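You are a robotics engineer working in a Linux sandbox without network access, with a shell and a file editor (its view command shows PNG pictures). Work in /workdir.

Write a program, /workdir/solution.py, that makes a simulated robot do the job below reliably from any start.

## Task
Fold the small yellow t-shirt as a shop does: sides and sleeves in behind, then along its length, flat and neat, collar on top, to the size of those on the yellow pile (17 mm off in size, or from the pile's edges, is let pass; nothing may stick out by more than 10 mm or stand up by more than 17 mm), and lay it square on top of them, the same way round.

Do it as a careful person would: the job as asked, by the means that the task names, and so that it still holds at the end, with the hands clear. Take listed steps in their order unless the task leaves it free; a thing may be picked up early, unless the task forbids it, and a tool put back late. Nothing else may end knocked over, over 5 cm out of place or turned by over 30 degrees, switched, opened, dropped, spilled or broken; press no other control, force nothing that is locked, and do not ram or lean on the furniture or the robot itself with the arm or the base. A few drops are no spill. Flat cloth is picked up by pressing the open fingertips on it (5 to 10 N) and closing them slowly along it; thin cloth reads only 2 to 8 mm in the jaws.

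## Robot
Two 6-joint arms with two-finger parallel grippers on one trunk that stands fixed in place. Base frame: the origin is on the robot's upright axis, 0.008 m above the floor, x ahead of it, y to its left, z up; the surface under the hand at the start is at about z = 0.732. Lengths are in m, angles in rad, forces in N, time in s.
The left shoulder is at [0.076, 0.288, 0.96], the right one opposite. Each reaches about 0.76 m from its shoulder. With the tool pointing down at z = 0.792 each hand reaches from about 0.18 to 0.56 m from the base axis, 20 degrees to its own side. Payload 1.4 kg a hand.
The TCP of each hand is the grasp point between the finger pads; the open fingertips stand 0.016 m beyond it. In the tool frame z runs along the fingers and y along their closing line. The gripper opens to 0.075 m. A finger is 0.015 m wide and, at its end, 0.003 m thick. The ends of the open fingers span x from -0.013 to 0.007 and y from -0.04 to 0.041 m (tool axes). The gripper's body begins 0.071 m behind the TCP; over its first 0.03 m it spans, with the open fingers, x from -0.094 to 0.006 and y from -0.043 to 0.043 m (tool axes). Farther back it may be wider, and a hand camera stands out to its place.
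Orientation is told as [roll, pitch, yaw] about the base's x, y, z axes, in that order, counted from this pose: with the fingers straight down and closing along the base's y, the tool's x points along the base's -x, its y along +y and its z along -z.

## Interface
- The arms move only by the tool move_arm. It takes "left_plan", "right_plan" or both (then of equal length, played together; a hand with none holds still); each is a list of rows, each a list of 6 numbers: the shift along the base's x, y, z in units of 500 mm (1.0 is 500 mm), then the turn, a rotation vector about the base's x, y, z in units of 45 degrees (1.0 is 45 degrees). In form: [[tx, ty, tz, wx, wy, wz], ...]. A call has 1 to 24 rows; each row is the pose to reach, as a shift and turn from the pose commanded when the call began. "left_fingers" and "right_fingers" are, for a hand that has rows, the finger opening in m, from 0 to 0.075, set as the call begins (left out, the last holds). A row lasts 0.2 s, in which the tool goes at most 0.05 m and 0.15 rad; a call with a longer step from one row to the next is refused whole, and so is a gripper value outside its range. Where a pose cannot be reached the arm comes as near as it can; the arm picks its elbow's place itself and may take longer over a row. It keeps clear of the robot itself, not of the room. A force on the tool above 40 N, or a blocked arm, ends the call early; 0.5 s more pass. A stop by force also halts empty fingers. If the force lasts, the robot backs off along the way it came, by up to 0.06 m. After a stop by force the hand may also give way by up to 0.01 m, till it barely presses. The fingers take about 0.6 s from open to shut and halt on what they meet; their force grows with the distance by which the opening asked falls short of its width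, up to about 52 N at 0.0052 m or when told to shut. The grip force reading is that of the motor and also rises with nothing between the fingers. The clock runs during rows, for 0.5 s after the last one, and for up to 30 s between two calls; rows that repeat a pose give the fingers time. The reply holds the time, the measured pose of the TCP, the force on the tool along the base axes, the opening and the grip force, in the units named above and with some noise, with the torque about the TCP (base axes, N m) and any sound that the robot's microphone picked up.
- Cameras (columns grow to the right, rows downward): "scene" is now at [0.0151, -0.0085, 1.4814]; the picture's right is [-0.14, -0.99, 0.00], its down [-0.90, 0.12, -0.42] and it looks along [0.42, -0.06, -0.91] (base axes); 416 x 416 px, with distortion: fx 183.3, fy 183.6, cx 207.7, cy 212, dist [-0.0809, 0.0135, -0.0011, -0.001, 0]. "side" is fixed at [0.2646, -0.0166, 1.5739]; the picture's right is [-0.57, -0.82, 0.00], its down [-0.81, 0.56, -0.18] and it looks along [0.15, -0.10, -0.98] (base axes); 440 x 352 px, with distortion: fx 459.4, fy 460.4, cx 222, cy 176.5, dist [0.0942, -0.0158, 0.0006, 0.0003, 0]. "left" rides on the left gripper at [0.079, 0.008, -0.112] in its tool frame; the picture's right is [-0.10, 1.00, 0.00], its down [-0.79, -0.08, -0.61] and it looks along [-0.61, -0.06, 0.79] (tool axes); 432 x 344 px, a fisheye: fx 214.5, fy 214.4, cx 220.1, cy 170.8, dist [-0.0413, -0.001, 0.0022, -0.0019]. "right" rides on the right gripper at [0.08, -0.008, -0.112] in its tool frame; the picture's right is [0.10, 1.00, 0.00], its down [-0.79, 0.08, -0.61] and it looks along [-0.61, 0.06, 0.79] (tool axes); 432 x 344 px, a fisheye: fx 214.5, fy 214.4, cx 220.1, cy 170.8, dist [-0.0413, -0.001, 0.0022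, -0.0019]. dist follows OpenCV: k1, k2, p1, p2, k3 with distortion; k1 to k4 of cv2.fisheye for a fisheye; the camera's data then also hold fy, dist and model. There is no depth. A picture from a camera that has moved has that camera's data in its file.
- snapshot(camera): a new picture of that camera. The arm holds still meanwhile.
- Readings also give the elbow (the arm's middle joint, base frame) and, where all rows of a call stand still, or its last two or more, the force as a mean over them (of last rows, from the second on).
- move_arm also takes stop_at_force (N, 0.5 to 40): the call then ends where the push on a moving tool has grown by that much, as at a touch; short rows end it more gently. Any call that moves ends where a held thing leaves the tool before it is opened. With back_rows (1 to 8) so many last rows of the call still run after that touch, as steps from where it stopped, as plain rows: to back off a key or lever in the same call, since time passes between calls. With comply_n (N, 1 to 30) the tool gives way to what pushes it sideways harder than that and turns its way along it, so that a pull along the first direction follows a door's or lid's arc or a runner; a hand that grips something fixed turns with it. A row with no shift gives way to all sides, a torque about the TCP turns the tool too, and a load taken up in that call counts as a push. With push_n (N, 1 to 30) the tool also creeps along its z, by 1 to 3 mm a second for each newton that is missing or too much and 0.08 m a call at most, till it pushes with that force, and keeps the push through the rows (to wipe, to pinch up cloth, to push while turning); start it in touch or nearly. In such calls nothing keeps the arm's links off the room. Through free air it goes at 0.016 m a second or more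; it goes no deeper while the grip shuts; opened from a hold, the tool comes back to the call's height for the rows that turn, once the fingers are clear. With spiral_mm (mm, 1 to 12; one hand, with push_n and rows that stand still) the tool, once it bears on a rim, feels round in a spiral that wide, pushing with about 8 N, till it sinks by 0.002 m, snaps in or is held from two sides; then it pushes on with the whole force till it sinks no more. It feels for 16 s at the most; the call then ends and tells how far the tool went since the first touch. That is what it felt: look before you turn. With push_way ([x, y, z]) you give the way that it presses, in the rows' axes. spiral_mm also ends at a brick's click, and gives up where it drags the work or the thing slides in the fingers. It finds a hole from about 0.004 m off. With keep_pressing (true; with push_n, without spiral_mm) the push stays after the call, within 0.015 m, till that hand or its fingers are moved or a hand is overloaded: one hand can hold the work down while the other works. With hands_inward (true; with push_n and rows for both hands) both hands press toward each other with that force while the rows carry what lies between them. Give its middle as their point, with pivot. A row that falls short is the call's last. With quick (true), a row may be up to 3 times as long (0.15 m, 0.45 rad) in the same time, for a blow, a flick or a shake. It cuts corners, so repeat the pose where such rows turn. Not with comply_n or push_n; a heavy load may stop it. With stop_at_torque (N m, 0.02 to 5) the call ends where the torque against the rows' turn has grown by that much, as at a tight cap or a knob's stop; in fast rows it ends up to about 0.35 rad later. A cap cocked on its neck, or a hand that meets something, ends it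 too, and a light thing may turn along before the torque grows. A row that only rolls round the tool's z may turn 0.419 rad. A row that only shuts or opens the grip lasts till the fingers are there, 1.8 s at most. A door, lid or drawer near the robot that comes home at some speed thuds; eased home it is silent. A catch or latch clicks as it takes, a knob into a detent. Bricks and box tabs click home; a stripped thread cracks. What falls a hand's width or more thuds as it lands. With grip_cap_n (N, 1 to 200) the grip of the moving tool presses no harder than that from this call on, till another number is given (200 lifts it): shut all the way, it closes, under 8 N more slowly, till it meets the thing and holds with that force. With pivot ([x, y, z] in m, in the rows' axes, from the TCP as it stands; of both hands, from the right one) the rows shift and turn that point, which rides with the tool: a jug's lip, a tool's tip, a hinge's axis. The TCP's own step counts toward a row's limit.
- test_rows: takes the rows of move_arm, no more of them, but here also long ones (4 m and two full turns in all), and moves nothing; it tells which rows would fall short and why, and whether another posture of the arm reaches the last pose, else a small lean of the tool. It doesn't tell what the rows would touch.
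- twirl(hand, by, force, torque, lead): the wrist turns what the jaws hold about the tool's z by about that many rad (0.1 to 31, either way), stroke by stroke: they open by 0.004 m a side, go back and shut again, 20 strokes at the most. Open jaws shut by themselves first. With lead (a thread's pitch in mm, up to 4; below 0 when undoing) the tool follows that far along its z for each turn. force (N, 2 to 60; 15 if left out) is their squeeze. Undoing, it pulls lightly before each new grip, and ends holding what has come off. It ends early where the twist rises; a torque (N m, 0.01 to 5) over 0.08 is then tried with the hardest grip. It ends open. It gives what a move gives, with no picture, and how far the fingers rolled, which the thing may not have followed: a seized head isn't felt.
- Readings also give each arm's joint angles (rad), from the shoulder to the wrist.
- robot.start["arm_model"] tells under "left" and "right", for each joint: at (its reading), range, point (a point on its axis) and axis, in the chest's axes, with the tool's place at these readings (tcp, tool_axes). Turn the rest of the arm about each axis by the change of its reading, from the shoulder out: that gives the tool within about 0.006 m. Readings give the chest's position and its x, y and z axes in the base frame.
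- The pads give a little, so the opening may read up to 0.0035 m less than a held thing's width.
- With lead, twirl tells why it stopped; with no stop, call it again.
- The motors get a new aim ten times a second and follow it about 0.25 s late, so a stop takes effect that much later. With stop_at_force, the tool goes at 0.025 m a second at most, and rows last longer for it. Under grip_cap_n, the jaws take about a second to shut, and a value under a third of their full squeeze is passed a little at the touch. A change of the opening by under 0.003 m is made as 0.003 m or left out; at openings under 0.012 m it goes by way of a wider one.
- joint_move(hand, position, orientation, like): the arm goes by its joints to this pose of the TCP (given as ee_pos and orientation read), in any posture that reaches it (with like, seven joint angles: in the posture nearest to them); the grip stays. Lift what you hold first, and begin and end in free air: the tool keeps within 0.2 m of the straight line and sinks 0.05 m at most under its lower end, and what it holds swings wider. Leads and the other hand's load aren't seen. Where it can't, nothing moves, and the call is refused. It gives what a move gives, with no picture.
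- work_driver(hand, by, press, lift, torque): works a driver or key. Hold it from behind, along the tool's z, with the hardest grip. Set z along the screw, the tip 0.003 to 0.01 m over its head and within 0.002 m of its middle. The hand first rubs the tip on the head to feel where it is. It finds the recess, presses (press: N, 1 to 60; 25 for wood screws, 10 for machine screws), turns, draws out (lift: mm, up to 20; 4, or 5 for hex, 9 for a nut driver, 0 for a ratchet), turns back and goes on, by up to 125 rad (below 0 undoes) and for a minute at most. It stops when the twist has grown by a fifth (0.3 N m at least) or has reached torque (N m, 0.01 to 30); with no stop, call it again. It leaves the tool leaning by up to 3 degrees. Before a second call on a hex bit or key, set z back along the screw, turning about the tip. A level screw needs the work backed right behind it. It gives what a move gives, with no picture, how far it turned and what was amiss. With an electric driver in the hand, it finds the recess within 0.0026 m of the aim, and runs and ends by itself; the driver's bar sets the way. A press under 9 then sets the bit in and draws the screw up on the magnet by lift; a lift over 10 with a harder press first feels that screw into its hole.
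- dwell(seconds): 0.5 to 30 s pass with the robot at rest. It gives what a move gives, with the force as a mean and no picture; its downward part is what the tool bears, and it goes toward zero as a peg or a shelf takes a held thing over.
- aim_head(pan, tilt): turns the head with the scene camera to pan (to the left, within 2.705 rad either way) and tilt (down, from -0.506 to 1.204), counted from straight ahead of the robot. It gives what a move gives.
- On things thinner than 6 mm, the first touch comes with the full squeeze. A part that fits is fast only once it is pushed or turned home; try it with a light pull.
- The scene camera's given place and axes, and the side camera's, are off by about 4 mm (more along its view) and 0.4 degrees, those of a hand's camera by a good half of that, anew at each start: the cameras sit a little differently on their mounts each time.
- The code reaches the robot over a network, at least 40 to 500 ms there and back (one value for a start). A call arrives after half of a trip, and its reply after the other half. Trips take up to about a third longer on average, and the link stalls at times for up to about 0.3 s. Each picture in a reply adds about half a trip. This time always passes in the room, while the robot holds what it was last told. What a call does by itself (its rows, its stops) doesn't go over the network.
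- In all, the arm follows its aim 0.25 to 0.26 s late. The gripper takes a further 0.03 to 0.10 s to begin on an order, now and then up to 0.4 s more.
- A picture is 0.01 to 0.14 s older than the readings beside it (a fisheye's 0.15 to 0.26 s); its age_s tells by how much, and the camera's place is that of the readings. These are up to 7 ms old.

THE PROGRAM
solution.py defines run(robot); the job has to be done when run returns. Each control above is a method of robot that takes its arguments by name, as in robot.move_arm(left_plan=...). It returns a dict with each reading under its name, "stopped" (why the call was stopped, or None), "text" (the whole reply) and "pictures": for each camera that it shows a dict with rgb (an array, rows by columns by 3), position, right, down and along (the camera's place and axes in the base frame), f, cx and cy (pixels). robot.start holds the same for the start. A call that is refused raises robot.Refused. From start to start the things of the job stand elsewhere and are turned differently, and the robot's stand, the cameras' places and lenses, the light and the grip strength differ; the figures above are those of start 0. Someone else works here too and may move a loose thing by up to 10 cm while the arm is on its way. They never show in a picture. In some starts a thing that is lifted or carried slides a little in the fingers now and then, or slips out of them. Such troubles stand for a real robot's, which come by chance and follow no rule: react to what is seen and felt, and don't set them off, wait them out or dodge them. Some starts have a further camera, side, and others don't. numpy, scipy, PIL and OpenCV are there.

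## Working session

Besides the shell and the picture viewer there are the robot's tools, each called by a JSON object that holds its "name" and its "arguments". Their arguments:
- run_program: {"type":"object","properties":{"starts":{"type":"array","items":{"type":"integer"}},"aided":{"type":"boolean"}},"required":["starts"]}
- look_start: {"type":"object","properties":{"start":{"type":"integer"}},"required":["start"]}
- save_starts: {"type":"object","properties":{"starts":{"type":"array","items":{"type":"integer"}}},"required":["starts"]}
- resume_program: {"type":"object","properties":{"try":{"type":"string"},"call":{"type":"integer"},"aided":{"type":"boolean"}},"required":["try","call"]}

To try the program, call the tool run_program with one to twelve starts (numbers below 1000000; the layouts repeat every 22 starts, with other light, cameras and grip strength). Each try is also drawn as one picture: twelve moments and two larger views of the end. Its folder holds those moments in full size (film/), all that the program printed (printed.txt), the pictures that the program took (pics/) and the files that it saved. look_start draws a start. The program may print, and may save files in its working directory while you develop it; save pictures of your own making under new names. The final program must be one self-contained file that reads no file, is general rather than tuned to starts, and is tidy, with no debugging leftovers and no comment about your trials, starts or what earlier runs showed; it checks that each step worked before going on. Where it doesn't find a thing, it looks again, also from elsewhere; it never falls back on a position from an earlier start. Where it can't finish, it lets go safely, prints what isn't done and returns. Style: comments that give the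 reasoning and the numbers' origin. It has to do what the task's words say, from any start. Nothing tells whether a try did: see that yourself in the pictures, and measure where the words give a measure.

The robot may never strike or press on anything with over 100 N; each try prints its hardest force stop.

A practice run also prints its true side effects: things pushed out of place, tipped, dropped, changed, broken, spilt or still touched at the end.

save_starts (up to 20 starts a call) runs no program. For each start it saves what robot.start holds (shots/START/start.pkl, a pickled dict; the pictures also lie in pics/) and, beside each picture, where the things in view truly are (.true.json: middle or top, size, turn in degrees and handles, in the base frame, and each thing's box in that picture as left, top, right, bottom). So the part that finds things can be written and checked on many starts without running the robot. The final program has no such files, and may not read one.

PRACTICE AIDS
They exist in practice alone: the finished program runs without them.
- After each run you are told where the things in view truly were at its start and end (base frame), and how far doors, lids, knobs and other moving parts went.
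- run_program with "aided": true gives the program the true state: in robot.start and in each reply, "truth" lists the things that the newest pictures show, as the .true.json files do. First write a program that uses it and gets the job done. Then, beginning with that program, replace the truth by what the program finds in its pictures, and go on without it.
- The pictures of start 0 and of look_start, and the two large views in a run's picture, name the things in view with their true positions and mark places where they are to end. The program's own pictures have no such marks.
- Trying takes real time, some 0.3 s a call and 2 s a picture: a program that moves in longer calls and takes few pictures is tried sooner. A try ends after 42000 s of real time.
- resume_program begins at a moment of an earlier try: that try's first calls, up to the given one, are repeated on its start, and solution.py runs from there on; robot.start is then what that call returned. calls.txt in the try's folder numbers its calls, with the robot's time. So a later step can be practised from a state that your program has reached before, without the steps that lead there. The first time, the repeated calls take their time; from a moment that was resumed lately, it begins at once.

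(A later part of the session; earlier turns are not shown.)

```bash
cd /workdir && ls && ls src dev && cat dev/s16.py && cat src/f_fold.py
```

```text
dev
old
pics
runs
shots
solution.py
solution_057.py
solution_058.py
solution_060.py
solution_061.py
solution_062.py
solution_063.py
solution_065.py
src
src_034
src_043
src_045
src_047
src_050
src_055
src_057
src_058
src_060
src_061
src_062
src_063
src_065
start0
state
dev:
base.py
bias.py
calan.py
calan2.py
calan3.py
caltest.py
cam.py
ce.py
clean.py
col.py
colfit.py
crop.py
dbg.py
dr.py
e1.py
e2.py
e3.py
e4.py
e5.py
e6.py
e7.py
e8.py
edge.py
env.py
fan.py
feas.py
feas2.py
fin.py
final.sh
flat.py
fo.py
g.sh
hooks.py
inj.py
kin.py
kin0.py
land.py
last.sh
lay.py
ld.py
low.py
mk.sh
mont.py
new.py
p1.py
p2.py
p3.py
p4.py
pat.py
pf.py
pf2.py
plate.py
pm.py
prof.py
psize.py
rdrag.py
recal.py
s1.py
s10.py
s11.py
s12.py
s13.py
s14.py
s15.py
s16.py
s2.py
s3.py
s4.py
s5.py
s6.py
s7.py
s8.py
s9.py
seq.py
sfit.py
snag.py
ssim.py
stack.sh
steer.py
sub.py
sum.sh
t1.py
t2.py
t3.py
tips.py
tmpl.py
top.py
tops.sh
trk.py
trk2.py
trk3.py
v.py
vw.py
wide.py
x0.py
x1.py
x2.py
x3.py
x4.py
yaw.py
zoom.py

src:
a_geom.py
b_vision.py
c_rig.py
d_cal.py
e_hand.py
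f_fold.py
g_place.py
import sys
src=open('/workdir/dev/clean.py').read().split("ds=sorted")[0]; exec(src)
def sil(v,F,h):
    g=np.stack(np.meshgrid(*[np.arange(-150,151)*1e-3]*2,indexing='ij'),-1)
    m=np.nan_to_num(v.sample(v.yellow,v.project(F.at(g[...,0],g[...,1],h))),nan=-1)>0
    m=cv2.morphologyEx(np.uint8(m),cv2.MORPH_OPEN,np.ones((4,4),np.uint8))
    n,lab,st,_=cv2.connectedComponentsWithStats(m); return g[lab==1+st[1:,4].argmax()]*1e3
for r in ARGS:
  for d in sorted(glob.glob(f'/workdir/runs/{r}_start*')):
    rig=Fake(d); rig.cal.errors,rig.cal.table=pickle.load(open(d+'/cal.pkl','rb'))
    fs=[f for f in sorted(glob.glob(d+'/pics/*.png')) if ('right' in os.path.basename(f) or 'left' in os.path.basename(f)) and int(os.path.basename(f)[:3])>54]
    vs=[v for v in (view_of(rig,f) for f in fs) if v.tip[2]-rig.cal.table>0.15]
    v=vs[-3]; P,sh=fit_pile(v,search(v,FOLDED,Frame(*v.tip[:2],rig.cal.table+0.04,-1.5),PILE_EDGE,0.25,np.pi/2,0.008))
    try:
        a,b=sil(v,P,PILE_EDGE),sil(vs[-1],P,0.016)
        over=np.concatenate([a.min(0)-b.min(0),b.max(0)-a.max(0)])
        rect=lambda p:np.sort(cv2.minAreaRect(np.float32(p))[1])
        print(d[-16:].rjust(16),'pile',np.ptp(a,axis=0),'over fold,right,collar,left',over.round(),'max %.0f'%abs(over).max(),'size+',(rect(b)-rect(a)).round())
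    except Exception as e: print(d,e)


# ---------------------------------------------------------------------------
# Folding the sides in
# ---------------------------------------------------------------------------

# side is +1 for the left of the shirt's frame and -1 for its right. Places (u, v) are written for the left.
SLEEVE_SLANT = 0.55                 # how far the pattern's sleeve points from straight out toward the hem
CUFF = np.array([0.311, 0.245])     # held at this point of the cuff, shoulder and side are drawn equally taut
CUFF_OPENING = 0.04
CUFF_END_HEADING = -0.5             # turned so, the cuff lies down without a twist
# The cuff goes to its mirror image across CREASE. The fold's roll and the pinch use up cloth, so the folded
# edge ends about 6 mm inside that line, at half the pile's width.
CREASE = 0.0955
# Below the sleeves the edge is to lie a little farther in, so that the upper half will hide it.
LOWER_EDGE = 0.084
SIDE_TOLERANCE = 0.014  # so much too far out on both sides, the width is still let pass
TURNED_OVER = 0.127     # where the cloth ends inside this, a dropped sleeve has turned over onto the back
LEFT_PART = PATTERN[:13]                                # from the left hem corner up to and round the collar
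HALF_OPEN = np.vstack([LEFT_PART, STRIP[-2:]])          # with only the right side folded in


def sleeve_end(view, shirt, side):
    """How far out from the shirt's middle the cloth reaches, on the line that the cuff is carried along."""
    vs = np.arange(0.07, CUFF[1] - 0.012, 0.002)
    # Within three pixels of the cuff, the fitted pattern tells its place better than this one line does.
    return np.append(vs[view.classes(shirt.at(CUFF[0], side * vs, CLOTH_EDGE)) < 0], CUFF[1])[0]


def side_excess(view, shirt, side):
    """How much too far out a side's edge lies, at the hem and at the chest; nothing while it is hidden."""
    edge = view.trace(shirt, *[(0.02, side * 0.1), (0.25, side * 0.1)][::side], 0.005, 0.08)
    return side * np.polyval(fit_line(*edge.T), [0.02, 0.25]) - LOWER_EDGE if len(edge) >= 15 else np.zeros(2)


def sleeve_pose(rig, hand, shirt, side, place, height, share, give):
    """The pose that holds the cuff at a place, when this share of its way is done."""
    heading = shirt.yaw + side * (SLEEVE_SLANT + (CUFF_END_HEADING - SLEEVE_SLANT) * share)
    # The hand slants forward for reach; over the cloth its camera has to stay higher than over the table.
    return {hand: rig.ease(hand, shirt.at(place[0], side * place[1], height),
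                           (heading, 0.45 + 0.1 * share, side * 0.15 * share), give, 0.015 + 0.022 * share)}


def sleeve_hand(rig, shirt, side):
    """The hand that reaches both the cuff and the place where it is to lie."""
    def check(hand):
        if (distance(hand, shirt.at(0.32, side * 0.23)) > PRESS_REACH
                or distance(hand, shirt.at(0.34, -side * 0.035)) > CARRY_REACH):
            raise Trouble("a sleeve is out of reach")
        sleeve_pose(rig, hand, shirt, side, (0.32, 0.23), 0.008, 0, LEVEL)
        sleeve_pose(rig, hand, shirt, side, (0.335, -0.085), 0.016, 1, LOOSE)
        return hand

    return first_plan(check, by_nearness([0, side]))


def carry_cuff(rig, view, shirt, outline, side):
    """Carry one cuff low over the back, which rolls that whole side over. Returns the shirt's frame."""
    def pose(*where):
        return sleeve_pose(rig, hand, shirt, side, *where)

    # One fingertip comes down 4 mm beyond the cuff, so that the pinch takes both of the sleeve's layers.
    hand, out, begun = sleeve_hand(rig, shirt, side), sleeve_end(view, shirt, side), 0.0
    grip = (CUFF[0], out) + (CUFF_OPENING / 2 - 0.004) * np.array([np.sin(SLEEVE_SLANT), -np.cos(SLEEVE_SLANT)])
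    if out < TURNED_OVER:   # dropped on the way: both fingertips go on the sleeve, so as not to take the back with it
        grip, begun = (CUFF[0] + 0.01, out - 0.045), 0.55
    touch = pinch(rig, view, *[pose(grip, height, begun, give)
                               for height, give in ((0.07, FREE), (0.008, LEVEL), (0.02, LOOSE))], CUFF_OPENING)
    if touch is None:
        return shirt
    # The height of the touch corrects that of the carry; the second cuff has to clear the first.
    low = np.clip(touch[0], 0.0005, 0.0125) + (0.0115 if side < 0 else 0.0175)
    shirt = fit_outline(rig.look(), outline, shirt, CLOTH_EDGE)[0]      # closing the jaws draws the shirt along
    held = shirt.local(rig.tip(hand)[0])[:2] * [1, side]
    NOTE("pinched", side, hand[0], round(rig.gap(hand) * 1e3, 1), out * 1e3, held * 1e3)
    if begun:
        held[1] = 2 * (out + 0.006) - held[1]       # where that spot lay on the flat shirt
    arc = []
    for share in np.linspace(begun + 0.15, 1, 12):
        over = (1 - np.cos(np.pi * share)) / 2
        # A bow toward the hem keeps the side slack while it turns over; the pull at the end straightens it.
        end = held + [np.interp(over, [0, 0.35, 0.65, 0.9], [0, -0.02, -0.01, 0.016]), 2 * (CREASE - held[1]) * over]
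        arc.append(pose(end, low + 0.04 * np.sin(np.pi * share), share, LOOSE))
    if carry(rig, arc, step=0.045):
        before = np.inf
        for _ in range(TRIES):
            hem, chest = side_excess(rig.look(), shirt, side)
            NOTE("edge", np.array([hem, chest]) * 1e3)
            if not 0.003 < max(hem, chest) < before - 0.002:    # a pull that gains nothing drags the whole shirt
                break
            before = max(hem, chest)
            # Taking the cuff farther across draws the edge in at the chest; toward the collar, at the hem.
            across = np.clip(1.2 * chest - 0.15 * hem, 0.0, 0.015)
            end = end + [np.clip(0.6 * hem + 0.25 * across, 0.0, 0.015), -across]
            carry(rig, [pose(end, low, 1, FREE)])
        outward = np.array([np.sin(CUFF_END_HEADING), -np.cos(CUFF_END_HEADING)])
        release(rig, lambda way, up: pose(end + way * outward, low + up, 1, LOOSE), 0.04)
        rig.go(pose(end, low + 0.08, 1, FREE), step=0.03)
        rig.park()
    else:
        let_go(rig, [hand])
    return shirt


def fold_side(rig, shirt, side):
    """Fold one side in, the right one first, until the picture shows it done. Returns the shirt's frame."""
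    def locate(view, span):
        places = [search(view, shape, shirt, CLOTH_EDGE, span) for shape in (before, after)]
        frame, share = max((fit_outline(view, outline, place, CLOTH_EDGE) for place in places), key=lambda fit: fit[1])
        NOTE("share", share * 100)
        if share < 0.2:
            raise Trouble("the shirt can't be made out")
        return frame, view

    def reach(place):
        for each in {side, 1}:
            sleeve_hand(rig, place, each)

    before, after, outline = (PATTERN, HALF_OPEN, PATTERN) if side < 0 else (HALF_OPEN, STRIP, LEFT_PART)
    for _ in range(TRIES):
        TAG("side" + "2" * (side > 0), shirt)
        shirt, view = look_for(rig, shirt.at(0.23, 0.0), locate)
        NOTE("check", sleeve_end(view, shirt, side) * 1e3, side_excess(view, shirt, side) * 1e3)
        if max(sleeve_end(view, shirt, side) - CREASE, *side_excess(view, shirt, side)) < SIDE_TOLERANCE:
            return shirt
        moved = bring_within_reach(rig, view, shirt, before, reach, 0.0)
        if side > 0:    # the edge that is folded already helps to follow the shirt, with the shape that it really has
            folded = view.trace(shirt, (0.41, -0.09), (0.01, -0.09), CLOTH_EDGE)[::6]
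            outline = np.vstack([LEFT_PART, folded, folded[-1:] * [0, 1]])
        shirt = moved or carry_cuff(rig, view, shirt, outline, side)
    raise Trouble("a side could not be folded in")


# ---------------------------------------------------------------------------
# Folding along the length
# ---------------------------------------------------------------------------

LENGTH = 0.228          # from the fold to the collar's points; drawing it onto the pile shortens it by 5 mm
LOWER_HALF = 0.169      # from the hem to the fold, which gives that length; the roll and the collar take the rest
SHOULDER_OPENING = 0.044
# The hands slant in from the sides, where there is room for them. Their heading goes from the first to the second
# of these: the arms need the one to reach the shoulders and the other to keep clear of their beam at the hem.
SHOULDER_HEADINGS = (0.9, 1.9)
# Where the shoulders are let go, from the hem's middle. Being drawn onto the pile will shift the upper half
# by a centimetre on the lower one, so it is laid off by that much the other way.
SHOULDER_GOAL = np.array([-0.023, -0.009])
HELD_UP = 0.07          # higher than this, the folded sleeves would drop out
ARCH = 0.05


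def find_strip(view, guess, span):
    """The shirt with both sides folded in, in a frame that puts its neck where the pattern has it."""
    strip = Piece(view, search(view, STRIP, guess, 0.008, span), 0.0, 0.445, 0.008)
    neck = strip.far[abs(strip.far[:, 1]) < 0.022, 0]
    if len(neck) < 3:
        raise Trouble("the collar can't be made out")
    strip = Piece(view, strip.frame.moved(np.median(neck) - NECK - 0.001, 0.0), 0.0, 0.445, 0.008)
    NOTE("strip", strip.widths * 1e3, *[SIDE[h] * 1e3 * np.interp([0.02, 0.12, 0.22, 0.32, 0.40], *strip.sides[h][::int(SIDE[h])].T) for h in HANDS])
    return strip


def find_hem(view, guess):
    """The frame of the strip's lower half, which lies flat while the shoulders are held up."""
    sides = [view.trace(guess, *[(0.015, side * 0.088), (0.2, side * 0.088)][::side], 0.008) for side in (1, -1)]
    frame = guess
    if min(map(len, sides)) > 20:
        slope, offset = np.mean([fit_line(*edge.T) for edge in sides], axis=0)
        frame = guess.moved(0.0, offset, np.arctan(slope))
    hem = view.trace(frame, (0.0, -0.07), (0.0, 0.07), 0.005)
    if len(hem) > 8:
        frame = frame.moved(np.median(hem[:, 0]), 0.0)
    NOTE("hem", list(map(len, sides)), len(hem), guess.local(frame.origin)[:2] * 1e3, np.degrees(frame.yaw - guess.yaw))
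    return frame


def shoulder_poses(rig, middle, v, heights, share, give):
    """Both hands' poses, v to either side of a frame's origin, when this share of their way is done."""
    heading = np.interp(share, (0.0, 0.5), SHOULDER_HEADINGS)
    return {hand: rig.ease(hand, middle.at(0.0, SIDE[hand] * v, height),
                           (middle.yaw - SIDE[hand] * heading, 0.65, 0.0), give)
            for hand, height in zip(HANDS, heights + np.zeros(2))}


def shoulder_arc(rig, start, goal, v, low):
    """From where the shoulders are held up, in a flat arch to where they are let go."""
    arc, (u, aside, _) = [], goal.local(start.origin)
    for share in np.linspace(0, 1, 12):
        over = (1 - np.cos(np.pi * share)) / 2
        askew = max(0.0, 1 - 2 * over)          # halfway, the hands are in line with the lower half
        middle = goal.moved(u * (1 - over), askew * aside, askew * (start.yaw - goal.yaw))
        height = HELD_UP * (1 - share) + low * share + ARCH * np.sin(np.pi * share)
        arc.append(shoulder_poses(rig, middle, v, height, 0.1 + 0.9 * over, FREE if share < 0.5 else LOOSE))
    return arc


def carry_shoulders(rig, strip):
    """Lay the upper half back over the lower one, which brings the front up.

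    Returns the folded shirt's frame, or None if the strip still lies open.
    """
    # The far fingertips come down on the shoulder seams, 2 cm in from the sides.
    frame, v = strip.frame, strip.widths[1] / 2 - 0.021
    seam = np.interp([v, -v], *strip.far[::-1, ::-1].T).clip(0.41, 0.436).mean()
    grip = frame.moved(seam - SHOULDER_OPENING / 2 * np.sin(SHOULDER_HEADINGS[0]), 0.0)
    touch = pinch(rig, strip.view, shoulder_poses(rig, grip, v + 0.02, 0.07, 0, FREE),
                  shoulder_poses(rig, grip, v, 0.012, 0, LEVEL), shoulder_poses(rig, grip, v, 0.025, 0.05, LOOSE),
                  SHOULDER_OPENING)
    if touch is None:
        return None
    low = 0.023 + touch.clip(0.003, 0.011)
    # A pull straightens the strip, and brings its hem onto the table, into sight and away from the beam.
    us = np.arange(-0.05, 0.12, 0.005)
    beside = frame.at(us[:, None], [-0.11, 0.11])
    hidden = ((strip.view.classes(beside) == 0) | (beside[..., 0] < BEAM_HALF[0] + 0.075)).any(1)
    pull = np.clip(max(us[hidden], default=-0.1) + 0.03, 0.01, 0.08)
    NOTE("shoulders", seam * 1e3, "pull", pull * 1e3, frame.origin[:2] * 1e3)
    pull, lift = first_plan(lambda way: (way, [
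        shoulder_poses(rig, grip.moved(way * s, 0.0), v, HELD_UP * (0.4 + 0.6 * s), 0.1 * s, FREE)
        for s in (0.3, 0.6, 1.0)]), pull - np.array([0.0, 0.01, 0.02]))
    # Lifting also draws the hem along, by 0.4 of the height.
    held, frame, slack = grip.moved(pull, 0.0), frame.moved(pull + 0.4 * HELD_UP, 0.0), 0.0
    while carry(rig, lift, step=0.04):
        frame = find_hem(rig.look(), frame)
        goal = frame.moved(*SHOULDER_GOAL).moved(slack, 0.0)
        arc = shoulder_arc(rig, held, goal, v, low)
        if not carry(rig, arc[1:], **SWIFT):
            done = rig.progress(arc)
            if done < 9 and any(holding(rig, [hand]) for hand in HANDS):
                rig.follow(arc[done::-1])       # the hand that still holds takes the upper half back
                break
            rig.follow(arc[done:])
        TAG("cend", frame.moved(0.305, 0, np.pi))
        fold = rig.look().trace(frame, (LOWER_HALF, 0.06), (LOWER_HALF, -0.06), 0.02, 0.06)[:, 0]
        excess = LOWER_HALF - np.median(fold) if len(fold) > 8 else 0.0
        NOTE("fold", len(fold), excess * 1e3, HEM(frame))
        if excess > 0.012 and not slack and holding(rig, HANDS):
            print("The upper half came out too long; laying it over again.")
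            lift, slack = arc[-2::-1], 2 * excess
            continue
        outward = np.array([-np.sin(SHOULDER_HEADINGS[1]), -np.cos(SHOULDER_HEADINGS[1])])
        release(rig, lambda way, up: shoulder_poses(rig, goal.moved(way * outward[0], 0.0), v + way * outward[1],
                                                    low + up, 1, LOOSE), 0.03)
        rig.go(shoulder_poses(rig, goal.moved(0.04, 0.0), v + 0.03, 0.13, 1, FREE), step=0.03)
        rig.park()
        return frame.moved(LOWER_HALF - LENGTH / 2, 0.0, np.pi)
    rig.go(shoulder_poses(rig, held, v, low, 0.1, FREE))
    let_go(rig, HANDS)
    return None


def fold_length(rig, frame):
    def reach(place):
        if max(distance(hand, place.at(0.422, 0.07 * SIDE[hand])) for hand in HANDS) > PRESS_REACH:
            raise Trouble("a shoulder is out of reach")
        if place.origin[0] < BEAM_HALF[0] + 0.013:
            raise Trouble("the hem lies under the arms' beam")
        shoulder_poses(rig, place.moved(0.422, 0.0), 0.07, 0.012, 0, LEVEL)

    for _ in range(TRIES):
        TAG("strip", frame)
        strip = look_for(rig, frame.at(0.23, 0.0), lambda view, span: find_strip(view, frame, span))
        TAG("len", strip.frame)
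        frame = bring_within_reach(rig, strip.view, strip.frame, STRIP, reach, 0.02)
        if frame is None:
            frame, packet = strip.frame, carry_shoulders(rig, strip)
            if packet:
                return packet
    raise Trouble("the shoulders could not be laid over")
```

```bash
cd /workdir && cat src/g_place.py dev/hooks.py dev/clean.py; ls runs | tail -50; ls runs/067_start46865 runs/067_start46865/*/ | head -120
```

```text
# ---------------------------------------------------------------------------
# Laying the folded shirt on the pile
# ---------------------------------------------------------------------------

# Only the right hand reaches the pile, and a shirt that hangs from one hand comes unfolded. So the hand takes
# the right corner of the fold, which holds all layers, and draws the packet up over the pile's far left corner.
PACKET = FOLDED * [1.02, 1.04]
PRINT_HEIGHT = 0.025    # the packet's thickness at its print
DIAGONAL = 0.73         # from the held corner to the packet's centre of weight, counted from its u axis
# Drawn by a corner, the packet follows like a trailer whose axle lies on that diagonal,
# this far behind the packet's middle and behind the fingers.
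AXLE, DRAWBAR = 0.1, 0.21
# Straight along the diagonal it would hook over the pile's corner like a cap, and take the top shirt along.
SLANT = 0.4
# Cloth pulled round the pile's edge grips it like a rope on a capstan. So the fingers start high, and come down
# by this slope to the packet's own thickness over the pile.
DRAW_SLOPE, DRAW_HEIGHT = 0.3, 0.02
CORNER_OPENING = 0.055
# The jaws close along the diagonal. They lean so that one fingertip meets the table as the other meets the packet.
CORNER_HEADING, CORNER_LEAN = -0.8, 0.25
CORNER_GIVE = np.array([0.2, 0.75, 0.1])        # at this pinch only the pitch may be far off
INWARD = np.array([-np.sin(CORNER_HEADING), np.cos(CORNER_HEADING)])
CREEP = 0.005           # the upper half, with the print, creeps toward the fingers, ahead of the packet's outline
TOLERANCE = 0.017       # from the task


def find_print(view, guess, span=0.07):
    """The print on the shirt's front: a frame at its round emblem, with u pointing away from the words under it."""
    grid = np.stack(np.meshgrid(*[0.0015 * np.arange(-100, 101)] * 2, indexing="ij"), -1)
    ink, radius = view.classes(guess.at(grid[..., 0], grid[..., 1])) < 1, np.linalg.norm(grid, axis=-1)
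    # The emblem is a disc of 32 mm radius with bare cloth round it; the words lie 45 to 70 mm from its middle.
    disc, rim = radius[69:-69, 69:-69] < 0.033, abs(radius[69:-69, 69:-69] - 0.041) < 0.005
    score = cv2.filter2D(np.float32(ink), -1, disc / disc.sum() - 1.5 * rim / rim.sum()) * (radius < span)
    if score.max() < 0.25:
        return None
    middle, spots = grid.reshape(-1, 2)[score.argmax()], grid[ink]
    for _ in range(2):
        middle = spots[np.linalg.norm(spots - middle, axis=1) < 0.04].mean(0)
    away = np.sum(middle - spots[abs(np.linalg.norm(spots - middle, axis=1) - 0.056) < 0.013], axis=0)
    return guess.moved(*middle, np.arctan2(away[1], away[0]))


def triangulate_print(views, guess):
    """Where the emblem is, by these pictures' lines of sight (the first one's if they don't meet), or None."""
    rows, sums = [0.2 * UP[None]], [0.2 * guess.origin[2:]]     # the guessed height counts a little too
    for view in views:
        emblem = find_print(view, guess)
        if emblem:
            sight = unit(emblem.origin - view.pose[0])
            rows.append(np.eye(3) - np.outer(sight, sight))
            sums.append(rows[-1] @ emblem.origin)
    if len(rows) == 1:
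        return None
    rows, sums = np.vstack(rows), np.concatenate(sums)
    point = np.linalg.lstsq(rows, sums, rcond=None)[0]
    NOTE("tri", len(rows) // 3, np.linalg.norm(rows @ point - sums) * 1e3, (point[2] - guess.origin[2]) * 1e3)
    return point if np.linalg.norm(rows @ point - sums) < 0.007 else triangulate_print(views[:1], guess)


def measure_packet(view, guess):
    """The packet as seen from above, in a frame at its middle, with its size and its emblem's place."""
    emblem = find_print(view, guess.moved(0, 0, w=PRINT_HEIGHT))
    if emblem is None:
        raise Trouble("the folded shirt does not show its front")
    if np.cos(emblem.yaw - guess.yaw) < 0:
        guess = guess.moved(0.0, 0.0, np.pi)
    packet = Piece(view, search(view, PACKET, guess, 0.012, 0.06), -LENGTH / 2, LENGTH / 2, 0.02)
    if min(len(packet.near), len(packet.far)) < 8:
        raise Trouble("the folded shirt's ends can't be made out")
    near, far = np.median(packet.near[:, 0]), np.sort(packet.far[:, 0])[-2]
    packet = Piece(view, packet.frame.moved((near + far) / 2, 0.0), (near - far) / 2, (far - near) / 2, 0.02)
    packet.length, packet.emblem = far - near, packet.frame.local(emblem.origin)[:2]
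    packet.size = np.array([packet.length, packet.widths.mean()])
    NOTE("packet", packet.length * 1e3, packet.widths * 1e3, guess.local(packet.frame.origin)[:2] * 1e3, np.degrees(wrap(packet.frame.yaw - guess.yaw)), "em", packet.emblem * 1e3)
    return packet


def locate_packet(view, guess, span):
    frame, share = fit_outline(view, PACKET, search(view, PACKET, guess, 0.012, span), 0.012, (5, 4))
    NOTE("located", share * 100, guess.local(frame.origin)[:2] * 1e3, np.degrees(wrap(frame.yaw - guess.yaw)))
    if share < 0.3:
        raise Trouble("the folded shirt can't be made out")
    return frame, view


def starting_place(rig, view):
    """Where the packet is drawn from: 4 cm off the pile, at as little slant as reach and free table allow."""
    def check(slant):
        spot = rig.pile.moved(0.0, 0.0, DIAGONAL).moved(AXLE, 0.0, slant).at(0.2, 0.0)
        place = Frame(*spot[:2], rig.cal.table, rig.pile.yaw + slant)
        if (min(distance(hand, spot) for hand in HANDS) > SLIDE_REACH - 0.022
                or beyond(place.at(*outline_points(1.23 * PACKET)[0].T)) > 0.004):
            raise Trouble("there is no room beside the pile")
        return place

    beyond = overhang_gauge(view, rig.cal.table)
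    return first_plan(check, np.append(np.arange(SLANT, 1.1, 0.05), 0.0))


def plan_slide(rig, start, goal):
    """One hand presses on the packet's middle and takes it to the goal, or part of the way there."""
    def plan(option):
        turn, end, hand = option
        way = [Frame(*(start.origin + s * (end - start.origin)), start.yaw + s * turn) for s in np.linspace(0, 1, 12)]
        if min(pile_distance(rig, frame, PACKET) for frame in way[1:]) < min(0.012, pile_distance(rig, start, PACKET)):
            raise Trouble("the pile is in the way")
        far = max(way[0], way[-1], key=lambda frame: distance(hand, frame.origin))
        if distance(hand, far.origin) > SLIDE_REACH:
            raise Trouble("the folded shirt is out of reach")
        # Far out, the hand has to slant along the arm, and to press on the near side of the middle.
        heading = bearing(hand, far.origin) - far.yaw
        u, v = min(0.0, PRESS_REACH + 0.01 - distance(hand, far.origin)) * np.array([np.cos(heading), np.sin(heading)])
        if abs(turn) > 0.6:     # a wide turn needs the wrist's roll in both directions
            heading = bearing(hand, (start.origin + end) / 2) - start.yaw - turn / 2
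        return plan_shove(rig, start, way[-1], {hand: (u, v, heading, 0.0)})

    turn = wrap(goal.yaw - start.yaw)
    aside = goal.origin + 0.1 * rig.pile.axes[:, 1]     # from here the way to the goal is free of the pile
    ends = [goal.origin] + [start.origin + share * (aside - start.origin) for share in (1.0, 0.7, 0.5, 0.3, 0.0)]
    return first_plan(plan, [(turn * part, end, hand) for part in (1.0, 0.5) for end in ends for hand in HANDS[::-1]])


def bring_beside_pile(rig, frame):
    """Turn and slide the packet to its starting place, and measure both it and the pile afresh."""
    for _ in range(2 * TRIES):
        TAG("turn", frame.moved(-0.22, 0))
        frame, view = look_for(rig, frame.origin, lambda view, span: locate_packet(view, frame, span))
        goal = starting_place(rig, view)
        NOTE("goal", np.degrees(goal.yaw - rig.pile.yaw), goal.local(frame.origin)[:2] * 1e3, np.degrees(wrap(frame.yaw - goal.yaw)), pile_distance(rig, frame, PACKET) * 1e3)
        # A nearly stretched arm hardly turns the packet and may push it out of reach, so more is left to the draw.
        stretched = min(distance(hand, goal.origin) for hand in HANDS) > CARRY_REACH
        off, askew = (0.04, 0.28) if stretched else (0.03, 0.12)
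        if (np.linalg.norm(frame.origin - goal.origin) < off and abs(wrap(frame.yaw - goal.yaw)) < askew
                and pile_distance(rig, frame, PACKET) > 0.018):
            TAG("pile2", rig.pile.moved(-0.22, 0))
            find_pile(rig)
            TAG("packet", frame.moved(-0.22, 0))
            packet = measure_packet(look_from_above(rig, frame), frame)
            if abs(packet.size - np.ptp(PACKET, axis=0)).max() > TOLERANCE + 0.005:     # measured to about 5 mm
                raise Trouble("the folded shirt has not come out at the pile's size")
            if np.cos(packet.frame.yaw - goal.yaw) > 0.9:       # the outline alone doesn't tell collar from fold
                return packet
            frame = packet.frame
        else:
            frame = shove(rig, view, plan_slide(rig, frame, goal))
    raise Trouble("the folded shirt could not be brought beside the pile")


def corner_pose(rig, corner, height, give=LOOSE):
    """The right hand's pose at the origin of a frame that is turned like the packet."""
    angles = corner.yaw + CORNER_HEADING, 0.0, CORNER_LEAN
    return {"right": rig.ease("right", corner.at(0.0, 0.0, height), angles, give)}


def draw_onto_pile(rig, corner, grip, emblem):
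    """Draw the held packet home, steering by its print. grip and emblem are places (u, v) on the packet.

    Returns the corner's last frame, and whether the packet has arrived.
    """
    def place(hitch, turn):
        return track.moved(*hitch, turn - DIAGONAL)

    def drawbar(turn):
        return np.array([np.cos(turn), np.sin(turn)])

    # In the track's frame the packet comes in along +u; hitch is the fingers' place and home their goal.
    track = rig.pile.moved(0.0, 0.0, DIAGONAL)
    home, target = (track.local(rig.pile.at(*spot))[:2] for spot in (grip, emblem))
    hitch, turn = track.local(corner.origin)[:2], wrap(corner.yaw - rig.pile.yaw)
    axle = hitch - home + DRAWBAR * (drawbar(turn) - drawbar(0.0))
    if np.linalg.norm(axle) > 0.13:
        # Up over the pile's edge, and straight for the axle's goal until the print lies on top.
        start, turn = hitch, np.arctan2(axle[1], axle[0])
        hitch = home + [DRAWBAR, 0.0] + (0.115 - DRAWBAR) * drawbar(turn)
        path = [corner_pose(rig, place(start + share * (hitch - start), turn), height)
                for share, height in ((0.1, 0.024), (0.3, 0.044), (0.8, 0.055), (1.0, DRAW_HEIGHT + 0.1 * DRAW_SLOPE))]
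    else:
        path = [corner_pose(rig, place(hitch, turn), DRAW_HEIGHT)]
    before, reckoned = 0.0, None
    for _ in range(2 * TRIES):
        if not carry(rig, path, step=0.017):
            return place(track.local(rig.tip("right")[0])[:2], turn), False
        guess = place(hitch, turn).moved(*(emblem - grip), w=PRINT_HEIGHT)
        seen = triangulate_print([rig.look("right"), rig.look()], guess)
        # Unseen, the print is taken to follow the fingers; the pinch has gathered 15 mm of the cloth between them.
        middle = (track.local(guess.origin) - [0.015, 0, 0] if seen is None else track.local(seen))[:2] - target
        askew = np.arcsin(np.clip((middle[1] - hitch[1] + home[1]) / (target[0] - home[0]), -0.9, 0.9))
        # The cloth bends at the fingers: by a fifth of the last swing, and by 0.03 rad under the pull alone.
        along, aside = middle + [CREEP, 0.0] + AXLE * (drawbar(askew - 0.2 * (askew - before) - 0.03) - drawbar(0.0))
        # A look places the axle no better than reckoning on from the last one does (5 mm), so both count alike.
        aside = aside if reckoned is None else (aside + reckoned) / 2
        NOTE("at", np.array([along, aside]) * 1e3, np.degrees(askew))
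        if along < 0.004 and abs(askew) < 0.045:     # a smaller swing is lost in the play of the pinched cloth
            break
        # The axle is steered for its line half of the way ahead, as it drifts aside while it hangs off the pile.
        # A last step of 12 mm is kept for the error that is left then, and at the goal the packet is swung square.
        step = np.clip(along - 0.012 if along > 0.02 else along, 0.0, 0.028)
        # A wide swing back bunches the cloth and drags it on, so the slant shrinks by 0.3 rad a step to the goal.
        widest = min(0.95, 0.15 + 11 * along) if along > 0.007 else 0.0
        turn = np.clip(np.arctan2(aside, max(along / 2, 0.034)), -widest, widest)
        before, reckoned = askew, aside - step * np.sin(turn)
        swung = hitch + DRAWBAR * (drawbar(askew) - drawbar(turn)) - 0.3 * step * drawbar(turn)
        hitch = swung - 0.7 * step * drawbar(turn)
        height = DRAW_HEIGHT + DRAW_SLOPE * max(along - step, 0.0)
        path = [corner_pose(rig, place(spot, turn), height) for spot in (swung, hitch)]
    return place(hitch, turn), True


def lay_on_pile(rig, frame):
    packet = None
    rig.face(rig.pile.at(0.1, 0.2))
    for _ in range(TRIES):
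        if packet is None:
            packet = bring_beside_pile(rig, frame)
            # The outer fingertip comes down 6 mm beyond the corner, which is rounded by 3 percent.
            grip = (-0.97 * np.array([packet.length, packet.widths[0]]) / 2
                    + INWARD * (CORNER_OPENING / 2 * np.cos(CORNER_LEAN) - 0.006))
            corner = packet.frame.moved(*grip)
        poses = [corner_pose(rig, corner, *step) for step in ((0.09, LOOSE), (0.016, CORNER_GIVE), (0.03, LOOSE))]
        # Under 2.5 mm, the jaws hold only the upper half.
        if pinch(rig, rig.look(), *poses, CORNER_OPENING, 0.0025) is not None:
            TAG("drag", rig.pile.moved(-0.22, 0))
            corner, arrived = draw_onto_pile(rig, corner, grip, packet.emblem)
            if arrived:
                release(rig, lambda way, up: corner_pose(rig, corner.moved(*(-way * INWARD)), DRAW_HEIGHT + up),
                        way=0.03, opening=0.03)
            let_go(rig, ["right"])
            if arrived or np.linalg.norm(rig.pile.local(corner.origin)[:2] - grip) < 0.02:
                return
        frame = Frame(*corner.at(*-grip)[:2], rig.cal.table, corner.yaw)
        if np.linalg.norm(rig.pile.local(frame.origin)[:2]) > 0.19:     # still on the table: begin again
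            packet = None
        else:
            emblem = find_print(look_from_above(rig, corner), corner.moved(*(packet.emblem - grip), w=0.015))
            if emblem:
                corner = Frame(*emblem.origin[:2], rig.pile.origin[2], corner.yaw).moved(*(grip - packet.emblem))
    raise Trouble("the folded shirt could not be held by its corner")


def pat_flat(rig):
    """Press once near each corner: the pinches and the fold's ends leave puffs there of up to 6 mm."""
    def pose(spot, height, give):
        return {"right": rig.ease("right", rig.pile.at(*spot, height), (rig.pile.yaw, 0.0, 0.0), give)}

    # With the jaws 5 cm apart, the fingertips stay 25 mm from the edges, which could curl up and catch on them.
    NOTE("top", TOP(rig))
    for spot in ((-0.083, -0.04), (-0.083, 0.04), (0.067, 0.04), (0.067, -0.04)):
        over, down = pose(spot, 0.08, LOOSE), pose(spot, 0.018, LEVEL)
        rig.travel(over, fingers=0.05)
        if not rig.go(down):
            rig.stay(down, 4, **SHOVE)
        rise(rig, over)
        NOTE("top", TOP(rig))
    rig.park()


def inspect(rig):
    """Measure the shirt on the pile against the task's tolerance, and say how it lies."""
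    TAG("laid", rig.pile.moved(-0.22, 0))
    packet = measure_packet(look_from_above(rig, rig.pile), rig.pile)
    size, wanted = packet.size, np.ptp(FOLDED, axis=0)
    corners = np.array([[1, 1], [1, -1], [-1, -1], [-1, 1]]) / 2
    off = abs(rig.pile.local(packet.frame.at(*(corners * size).T))[:, :2] - corners * wanted).max()
    print(f"The shirt measures {1e3 * size[1]:.0f} x {1e3 * size[0]:.0f} mm, those of the pile "
          f"{1e3 * wanted[1]:.0f} x {1e3 * wanted[0]:.0f} mm; its edges are within {1e3 * off:.0f} mm of theirs.")
    if max(off, *abs(size - wanted)) > TOLERANCE:
        raise Trouble("its size or its place is farther off than is let pass")


# ---------------------------------------------------------------------------
# The job
# ---------------------------------------------------------------------------

def run(robot):
    rig = Rig(robot)
    to_do = ["folding the sides in", "folding along the length", "laying the shirt square on the pile"]
    try:
        rig.park()
        shirt = calibrate(rig)
        find_pile(rig)
        for side in (-1, 1):
            shirt = fold_side(rig, shirt, side)
        to_do.pop(0)
        packet = fold_length(rig, shirt)
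        to_do.pop(0)
        lay_on_pile(rig, packet)
        TAG("pat", rig.pile)
        pat_flat(rig)
        inspect(rig)
        print("Done.")
    except Exception as why:        # whatever has gone wrong, the hands must not be left on the cloth
        NOTE("FAIL", TRACE())
        print(f"Not done: {', '.join(to_do)} ({why}).")
        try:
            let_go(rig, HANDS)
        except (Trouble, robot.Refused) as why:
            print(f"The hands could not be taken clear ({why}).")

# ---- development hooks ----
import os, time, pickle
START=int(os.getcwd().split('start')[-1].split('_')[0]) if 'start' in os.getcwd() else -1
T0=time.time()
def LOG(*a):
    with open('log.txt','a') as f: print(*a,file=f)
np.set_printoptions(suppress=True,linewidth=200)
CTX={'frame':None,'tag':'','n':0,'calls':0}
_play=Rig.play
def play(s,paths,fingers=None,**o):
    r=_play(s,paths,fingers,**o)
    F=CTX['frame']
    ex={k:v for k,v in s.reply.items() if isinstance(v,str) and k not in('text','stopped','stops so far')}
    if ex: LOG('   EXTRA',ex)
    if F is not None:
        for h in paths:
            p,R=s.reading(h)
            LOG(f"{CTX['tag']:8s} t={s.reply['t']:.1f} rt={time.time()-T0:.0f} {h[0]} tip={(F.local(s.tip(h)[0])*1e3).round(1)} lag={((p-s.asked[h][0])*1e3).round(1)} {np.degrees(rot_vector(R@s.asked[h][1].T)).round(1)} F={s.reply[h+'_ft_force']} gap={s.gap(h)*1e3:.1f} gf={s.reply[h+'_finger_force']} m={inverse(h,p,R)[1].min():.2f} {r or ''}")
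    return r
Rig.play=play
def look(s,camera='scene'):
    r=s.robot.snapshot(camera=camera); view=View(r['pictures'][camera])
    view.pose=s.cal.camera_pose(camera,view,s.reading(camera) if camera in HANDS else None) if camera!='side' else view.told
    F=CTX['frame']; CTX['truth']=[t for t in r.get('truth') or [] if 'own_corners' in t]
    if F is not None:
        CTX['n']+=1
        pickle.dump(dict(pic=r['pictures'][camera],pose=view.pose,frame=(*F.origin,F.yaw),truth=r.get('truth'),tips={h:s.tip(h) for h in HANDS}),open(f"v{CTX['n']:02d}_{camera}_{CTX['tag']}.pkl",'wb'))
        if r.get('truth') and camera=='scene':
            for t in r['truth']:
                if 'own_corners' in t: LOG('   truth',(F.local(np.array(t['own_corners']+[t['neck']]))*1e3).round().astype(int).tolist(),'top',round((t['top_z']-F.origin[2])*1e3))
    return view
Rig.look=look
def tag(t): CTX['tag']=t
def save_state(rig,name,**kw):
    os.makedirs('/workdir/state',exist_ok=True)
    pickle.dump(dict(errors=rig.cal.errors,table=rig.cal.table,asked=rig.asked,t=rig.reply['t'],**kw),open(name+'.state','wb')); LOG('STATE',name,rig.reply['t'])
_calibrate=calibrate
def calibrate(rig):
    fn=f'/workdir/state/cal_{START}.pkl'; CTX['rig']=rig
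    if os.path.exists(fn):
        d=pickle.load(open(fn,'rb')); rig.cal.errors,rig.cal.table=d['errors'],d['table']; F=Frame(*d['F']); rig.face(F.at(0.23,0)+[0,-0.1,0])
    else:
        F=_calibrate(rig); LOG('cal',F.origin,F.yaw,rig.reply['t'],time.time()-T0)
        pickle.dump(dict(errors=rig.cal.errors,table=rig.cal.table,F=(*F.origin,F.yaw)),open(fn,'wb'))
    TAG('pile',F)
    return F
import glob,traceback
def fmt(x):
    if isinstance(x,np.ndarray): return '['+' '.join(str(int(round(v))) if np.isfinite(v) else 'nan' for v in x.ravel())+']'
    if isinstance(x,(float,np.floating)): return '%.1f'%x if abs(x)<30 else '%.0f'%x
    return str(x)
def NOTE(*a): LOG('RES',*map(fmt,a))
def TAG(t,F=None):
    CTX['tag']=t
    if F is not None: CTX['frame']=F
_print=print
def print(*a,**k):
    if 'file' not in k: LOG('RES SAY',*a)
    else: _print(*a,**k)
def saved_frame(run,pat,k=-1): return Frame(*pickle.load(open(sorted(glob.glob(f'/workdir/runs/{run}_start{START}/v*{pat}.pkl'))[k],'rb'))['frame'])
def resume(robot):
    rig=Rig(robot); d=pickle.load(open(f'/workdir/state/cal_{START}.pkl','rb')); rig.cal.errors,rig.cal.table=d['errors'],d['table']; return rig
main=run
def TRACE(): return traceback.format_exc().splitlines()[-1][:150]+' | '+' '.join(l.split(',')[-1].strip()[3:]+':'+l.split(',')[1][6:] for l in traceback.format_exc().splitlines() if l.startswith('  File'))
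def after(rig): TAG('laid'); rig.look()
def run(robot):
    globals().update(globals().get('VAR',{}).get(START,{}))
    try: main(robot); after(CTX['rig'])
    except Exception as e: LOG('RES FAIL CRASH',TRACE())
def HEM(F): return F.local(np.array(CTX['truth'][0]['own_corners'][:2]))[:,0]*1e3 if CTX['truth'] else ''
def CORN(F): return F.local(np.array(CTX['truth'][0]['corners']))*1e3 if CTX['truth'] else ''
def TOP(rig): return ([(t['top_z']-rig.pile.origin[2])*1e3 for t in rig.robot.snapshot(camera='right').get('truth') or [] if 'own_corners' in t]+[''])[0]
"""clean.py RUN: replay the calibration of a clean try, then show pile / packet / end from above"""
import sys
ARGS=sys.argv[1:]
__name__='x'
exec(open('/workdir/dev/recal.py').read())
from multiprocessing import Pool
def view_of(rig,f):
    v=View(pic(f)); cam='right' if 'right' in os.path.basename(f) else 'left'
    A=rot(rot_vector(v.told[1]@MOUNT[cam][1].T)); rd=(v.told[0]-A@MOUNT[cam][0],A)
    v.pose=rig.cal.camera_pose(cam,v,rd); v.warmth[:]=1; v.tip=rig.cal.true_pose(cam,*rd)[0]; return v
def top(v,P,h,label):
    q=0.0008; g=0.14-np.arange(int(0.28/q))*q; hh=0.12-np.arange(int(0.24/q))*q
    uv=v.project(P.at(g[:,None],hh,h)).astype(np.float32); a=cv2.remap(v.lens['rgb'],uv[...,0],uv[...,1],2).astype(np.float32); a*=190/np.percentile(a[...,0],80)
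    y=a.mean(2); a=(a+3*(cv2.GaussianBlur(y,(0,0),1)-cv2.GaussianBlur(y,(0,0),6))[...,None]).clip(0,255).astype(np.uint8)
    for u,w in outline_points(FOLDED,0.008)[0]: cv2.circle(a,(int((0.12-w)/q),int((0.14-u)/q)),1,(0,0,255),-1)
    cv2.putText(a,label,(3,12),0,0.45,(255,0,255)); return a
def one(d):
    s=d.split('start')[1]; rig=Fake(d); c=d+'/cal.pkl'
    if os.path.exists(c): rig.cal.errors,rig.cal.table=pickle.load(open(c,'rb'))
    else:
        calibrate(rig); pickle.dump((rig.cal.errors,rig.cal.table),open(c,'wb'))
    fs=[f for f in sorted(glob.glob(d+'/pics/*.png')) if ('right' in os.path.basename(f) or 'left' in os.path.basename(f)) and int(os.path.basename(f)[:3])>54]
    vs=[v for v in (view_of(rig,f) for f in fs) if v.tip[2]-rig.cal.table>0.15]
    def guess(v):
        p,A=v.pose; return p
    # pile pictures: the first, and the third from last
    def pile_of(v):
        best=(None,0)
        g=Frame(*v.tip[:2],rig.cal.table+0.04,-1.5)
        g=search(v,FOLDED,g,PILE_EDGE,0.25,np.pi/2,0.008)
        return fit_pile(v,g)
    P,sh=pile_of(vs[-3])
    try: K=measure_packet(vs[-1],P)
    except Trouble as e: return s+' '+str(e),[top(vs[-1],P,0.018,s)]*2
    L=P.local(K.frame.origin)*1e3
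    g=search(vs[-2],PACKET,Frame(*vs[-2].tip[:2],rig.cal.table,P.yaw+0.5),0.012,0.25,0.8,0.008)
    K0=measure_packet(vs[-2],g)
    cs=np.array([[1,1],[1,-1],[-1,-1],[-1,1]])/2
    off=(P.local(K.frame.at(*(cs*K.size).T))[:,:2]-cs*np.ptp(FOLDED,axis=0))*1e3
    txt='%s pile %s %.1f | du %3.0f dv %3.0f yaw %4.1f | size %3.0f x %3.0f/%3.0f (before %3.0f x %3.0f/%3.0f slant %.2f emb %s) emb %s off %.0f'%(s,(P.origin*1e3).round().astype(int),np.degrees(P.yaw)-90,L[0],L[1],np.degrees(wrap(K.frame.yaw-P.yaw)),K.length*1e3,*K.widths*1e3,K0.length*1e3,*K0.widths*1e3,wrap(K0.frame.yaw-P.yaw),(K0.emblem*1e3).round().astype(int),(K.emblem*1e3).round().astype(int),abs(off).max())
    return txt,[top(vs[-2],K0.frame,0.018,s+' before'),top(vs[-1],P,0.018,s)]
ds=sorted(glob.glob(f'/workdir/runs/{ARGS[0]}_start*'),key=lambda s:int(s.split('start')[1]))
R=[one(d) for d in ds]
for t,_ in R: print(t)
for k,n in ((0,'b'),(1,'a')):
    ims=[r[1][k] for r in R]; ims+=[ims[0]*0]*(-len(ims)%6)
    Image.fromarray(np.vstack([np.hstack(ims[k:k+6]) for k in range(0,len(ims),6)])).save(f'/tmp/{n}.png')
063_start805732
063_start985904
064_start182411
064_start18654
064_start214461
064_start231013
064_start316601
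064_start319611
064_start337151
064_start393696
064_start430748
064_start447106
064_start605213
064_start664357
065_start113235
065_start292683
065_start513943
065_start684676
065_start750763
065_start813385
065_start821635
065_start823637
065_start826211
065_start906252
065_start925391
065_start982062
066_start139997
066_start151240
066_start207277
066_start340856
066_start437391
066_start535408
066_start582204
066_start685857
066_start743647
066_start762544
066_start886938
066_start922460
067_start122439
067_start182950
067_start315827
067_start319573
067_start466890
067_start46865
067_start670552
067_start741507
067_start843000
067_start85059
067_start892597
067_start977701
runs/067_start46865:
cal.pkl
calls.txt
film
film.png
pics
printed.txt
solution.py

runs/067_start46865/film/:
00_0s.png
01_23s.png
02_56s.png
03_75s.png
04_99s.png
05_119s.png
06_147s.png
07_181s.png
08_219s.png
09_226s.png
10_242s.png
11_271s.png

runs/067_start46865/pics/:
000_left.json
000_left.png
000_right.json
000_right.png
000_scene.json
000_scene.png
000_side.json
000_side.png
003_scene.json
003_scene.png
005_scene.json
005_scene.png
007_scene.json
007_scene.png
009_scene.json
009_scene.png
011_left.json
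011_left.png
014_left.json
014_left.png
016_left.json
016_left.png
018_left.json
018_left.png
021_left.json
021_left.png
023_left.json
023_left.png
025_left.json
025_left.png
028_left.json
028_left.png
032_right.json
032_right.png
034_right.json
034_right.png
036_right.json
036_right.png
039_right.json
039_right.png
041_right.json
041_right.png
043_right.json
043_right.png
046_right.json
046_right.png
048_right.json
048_right.png
051_scene.json
051_scene.png
053_scene.json
053_scene.png
055_right.json
055_right.png
059_scene.json
059_scene.png
061_scene.json
061_scene.png
067_scene.json
067_scene.png
069_scene.json
069_scene.png
076_scene.json
076_scene.png
077_scene.json
077_scene.png
079_scene.json
079_scene.png
085_scene.json
085_scene.png
087_scene.json
087_scene.png
094_scene.json
094_scene.png
095_scene.json
095_scene.png
098_scene.json
098_scene.png
105_scene.json
105_scene.png
108_scene.json
108_scene.png
115_scene.json
115_scene.png
117_scene.json
117_scene.png
125_scene.json
125_scene.png
128_scene.json
128_scene.png
136_scene.json
136_scene.png
138_scene.json
138_scene.png
140_right.json
140_right.png
```

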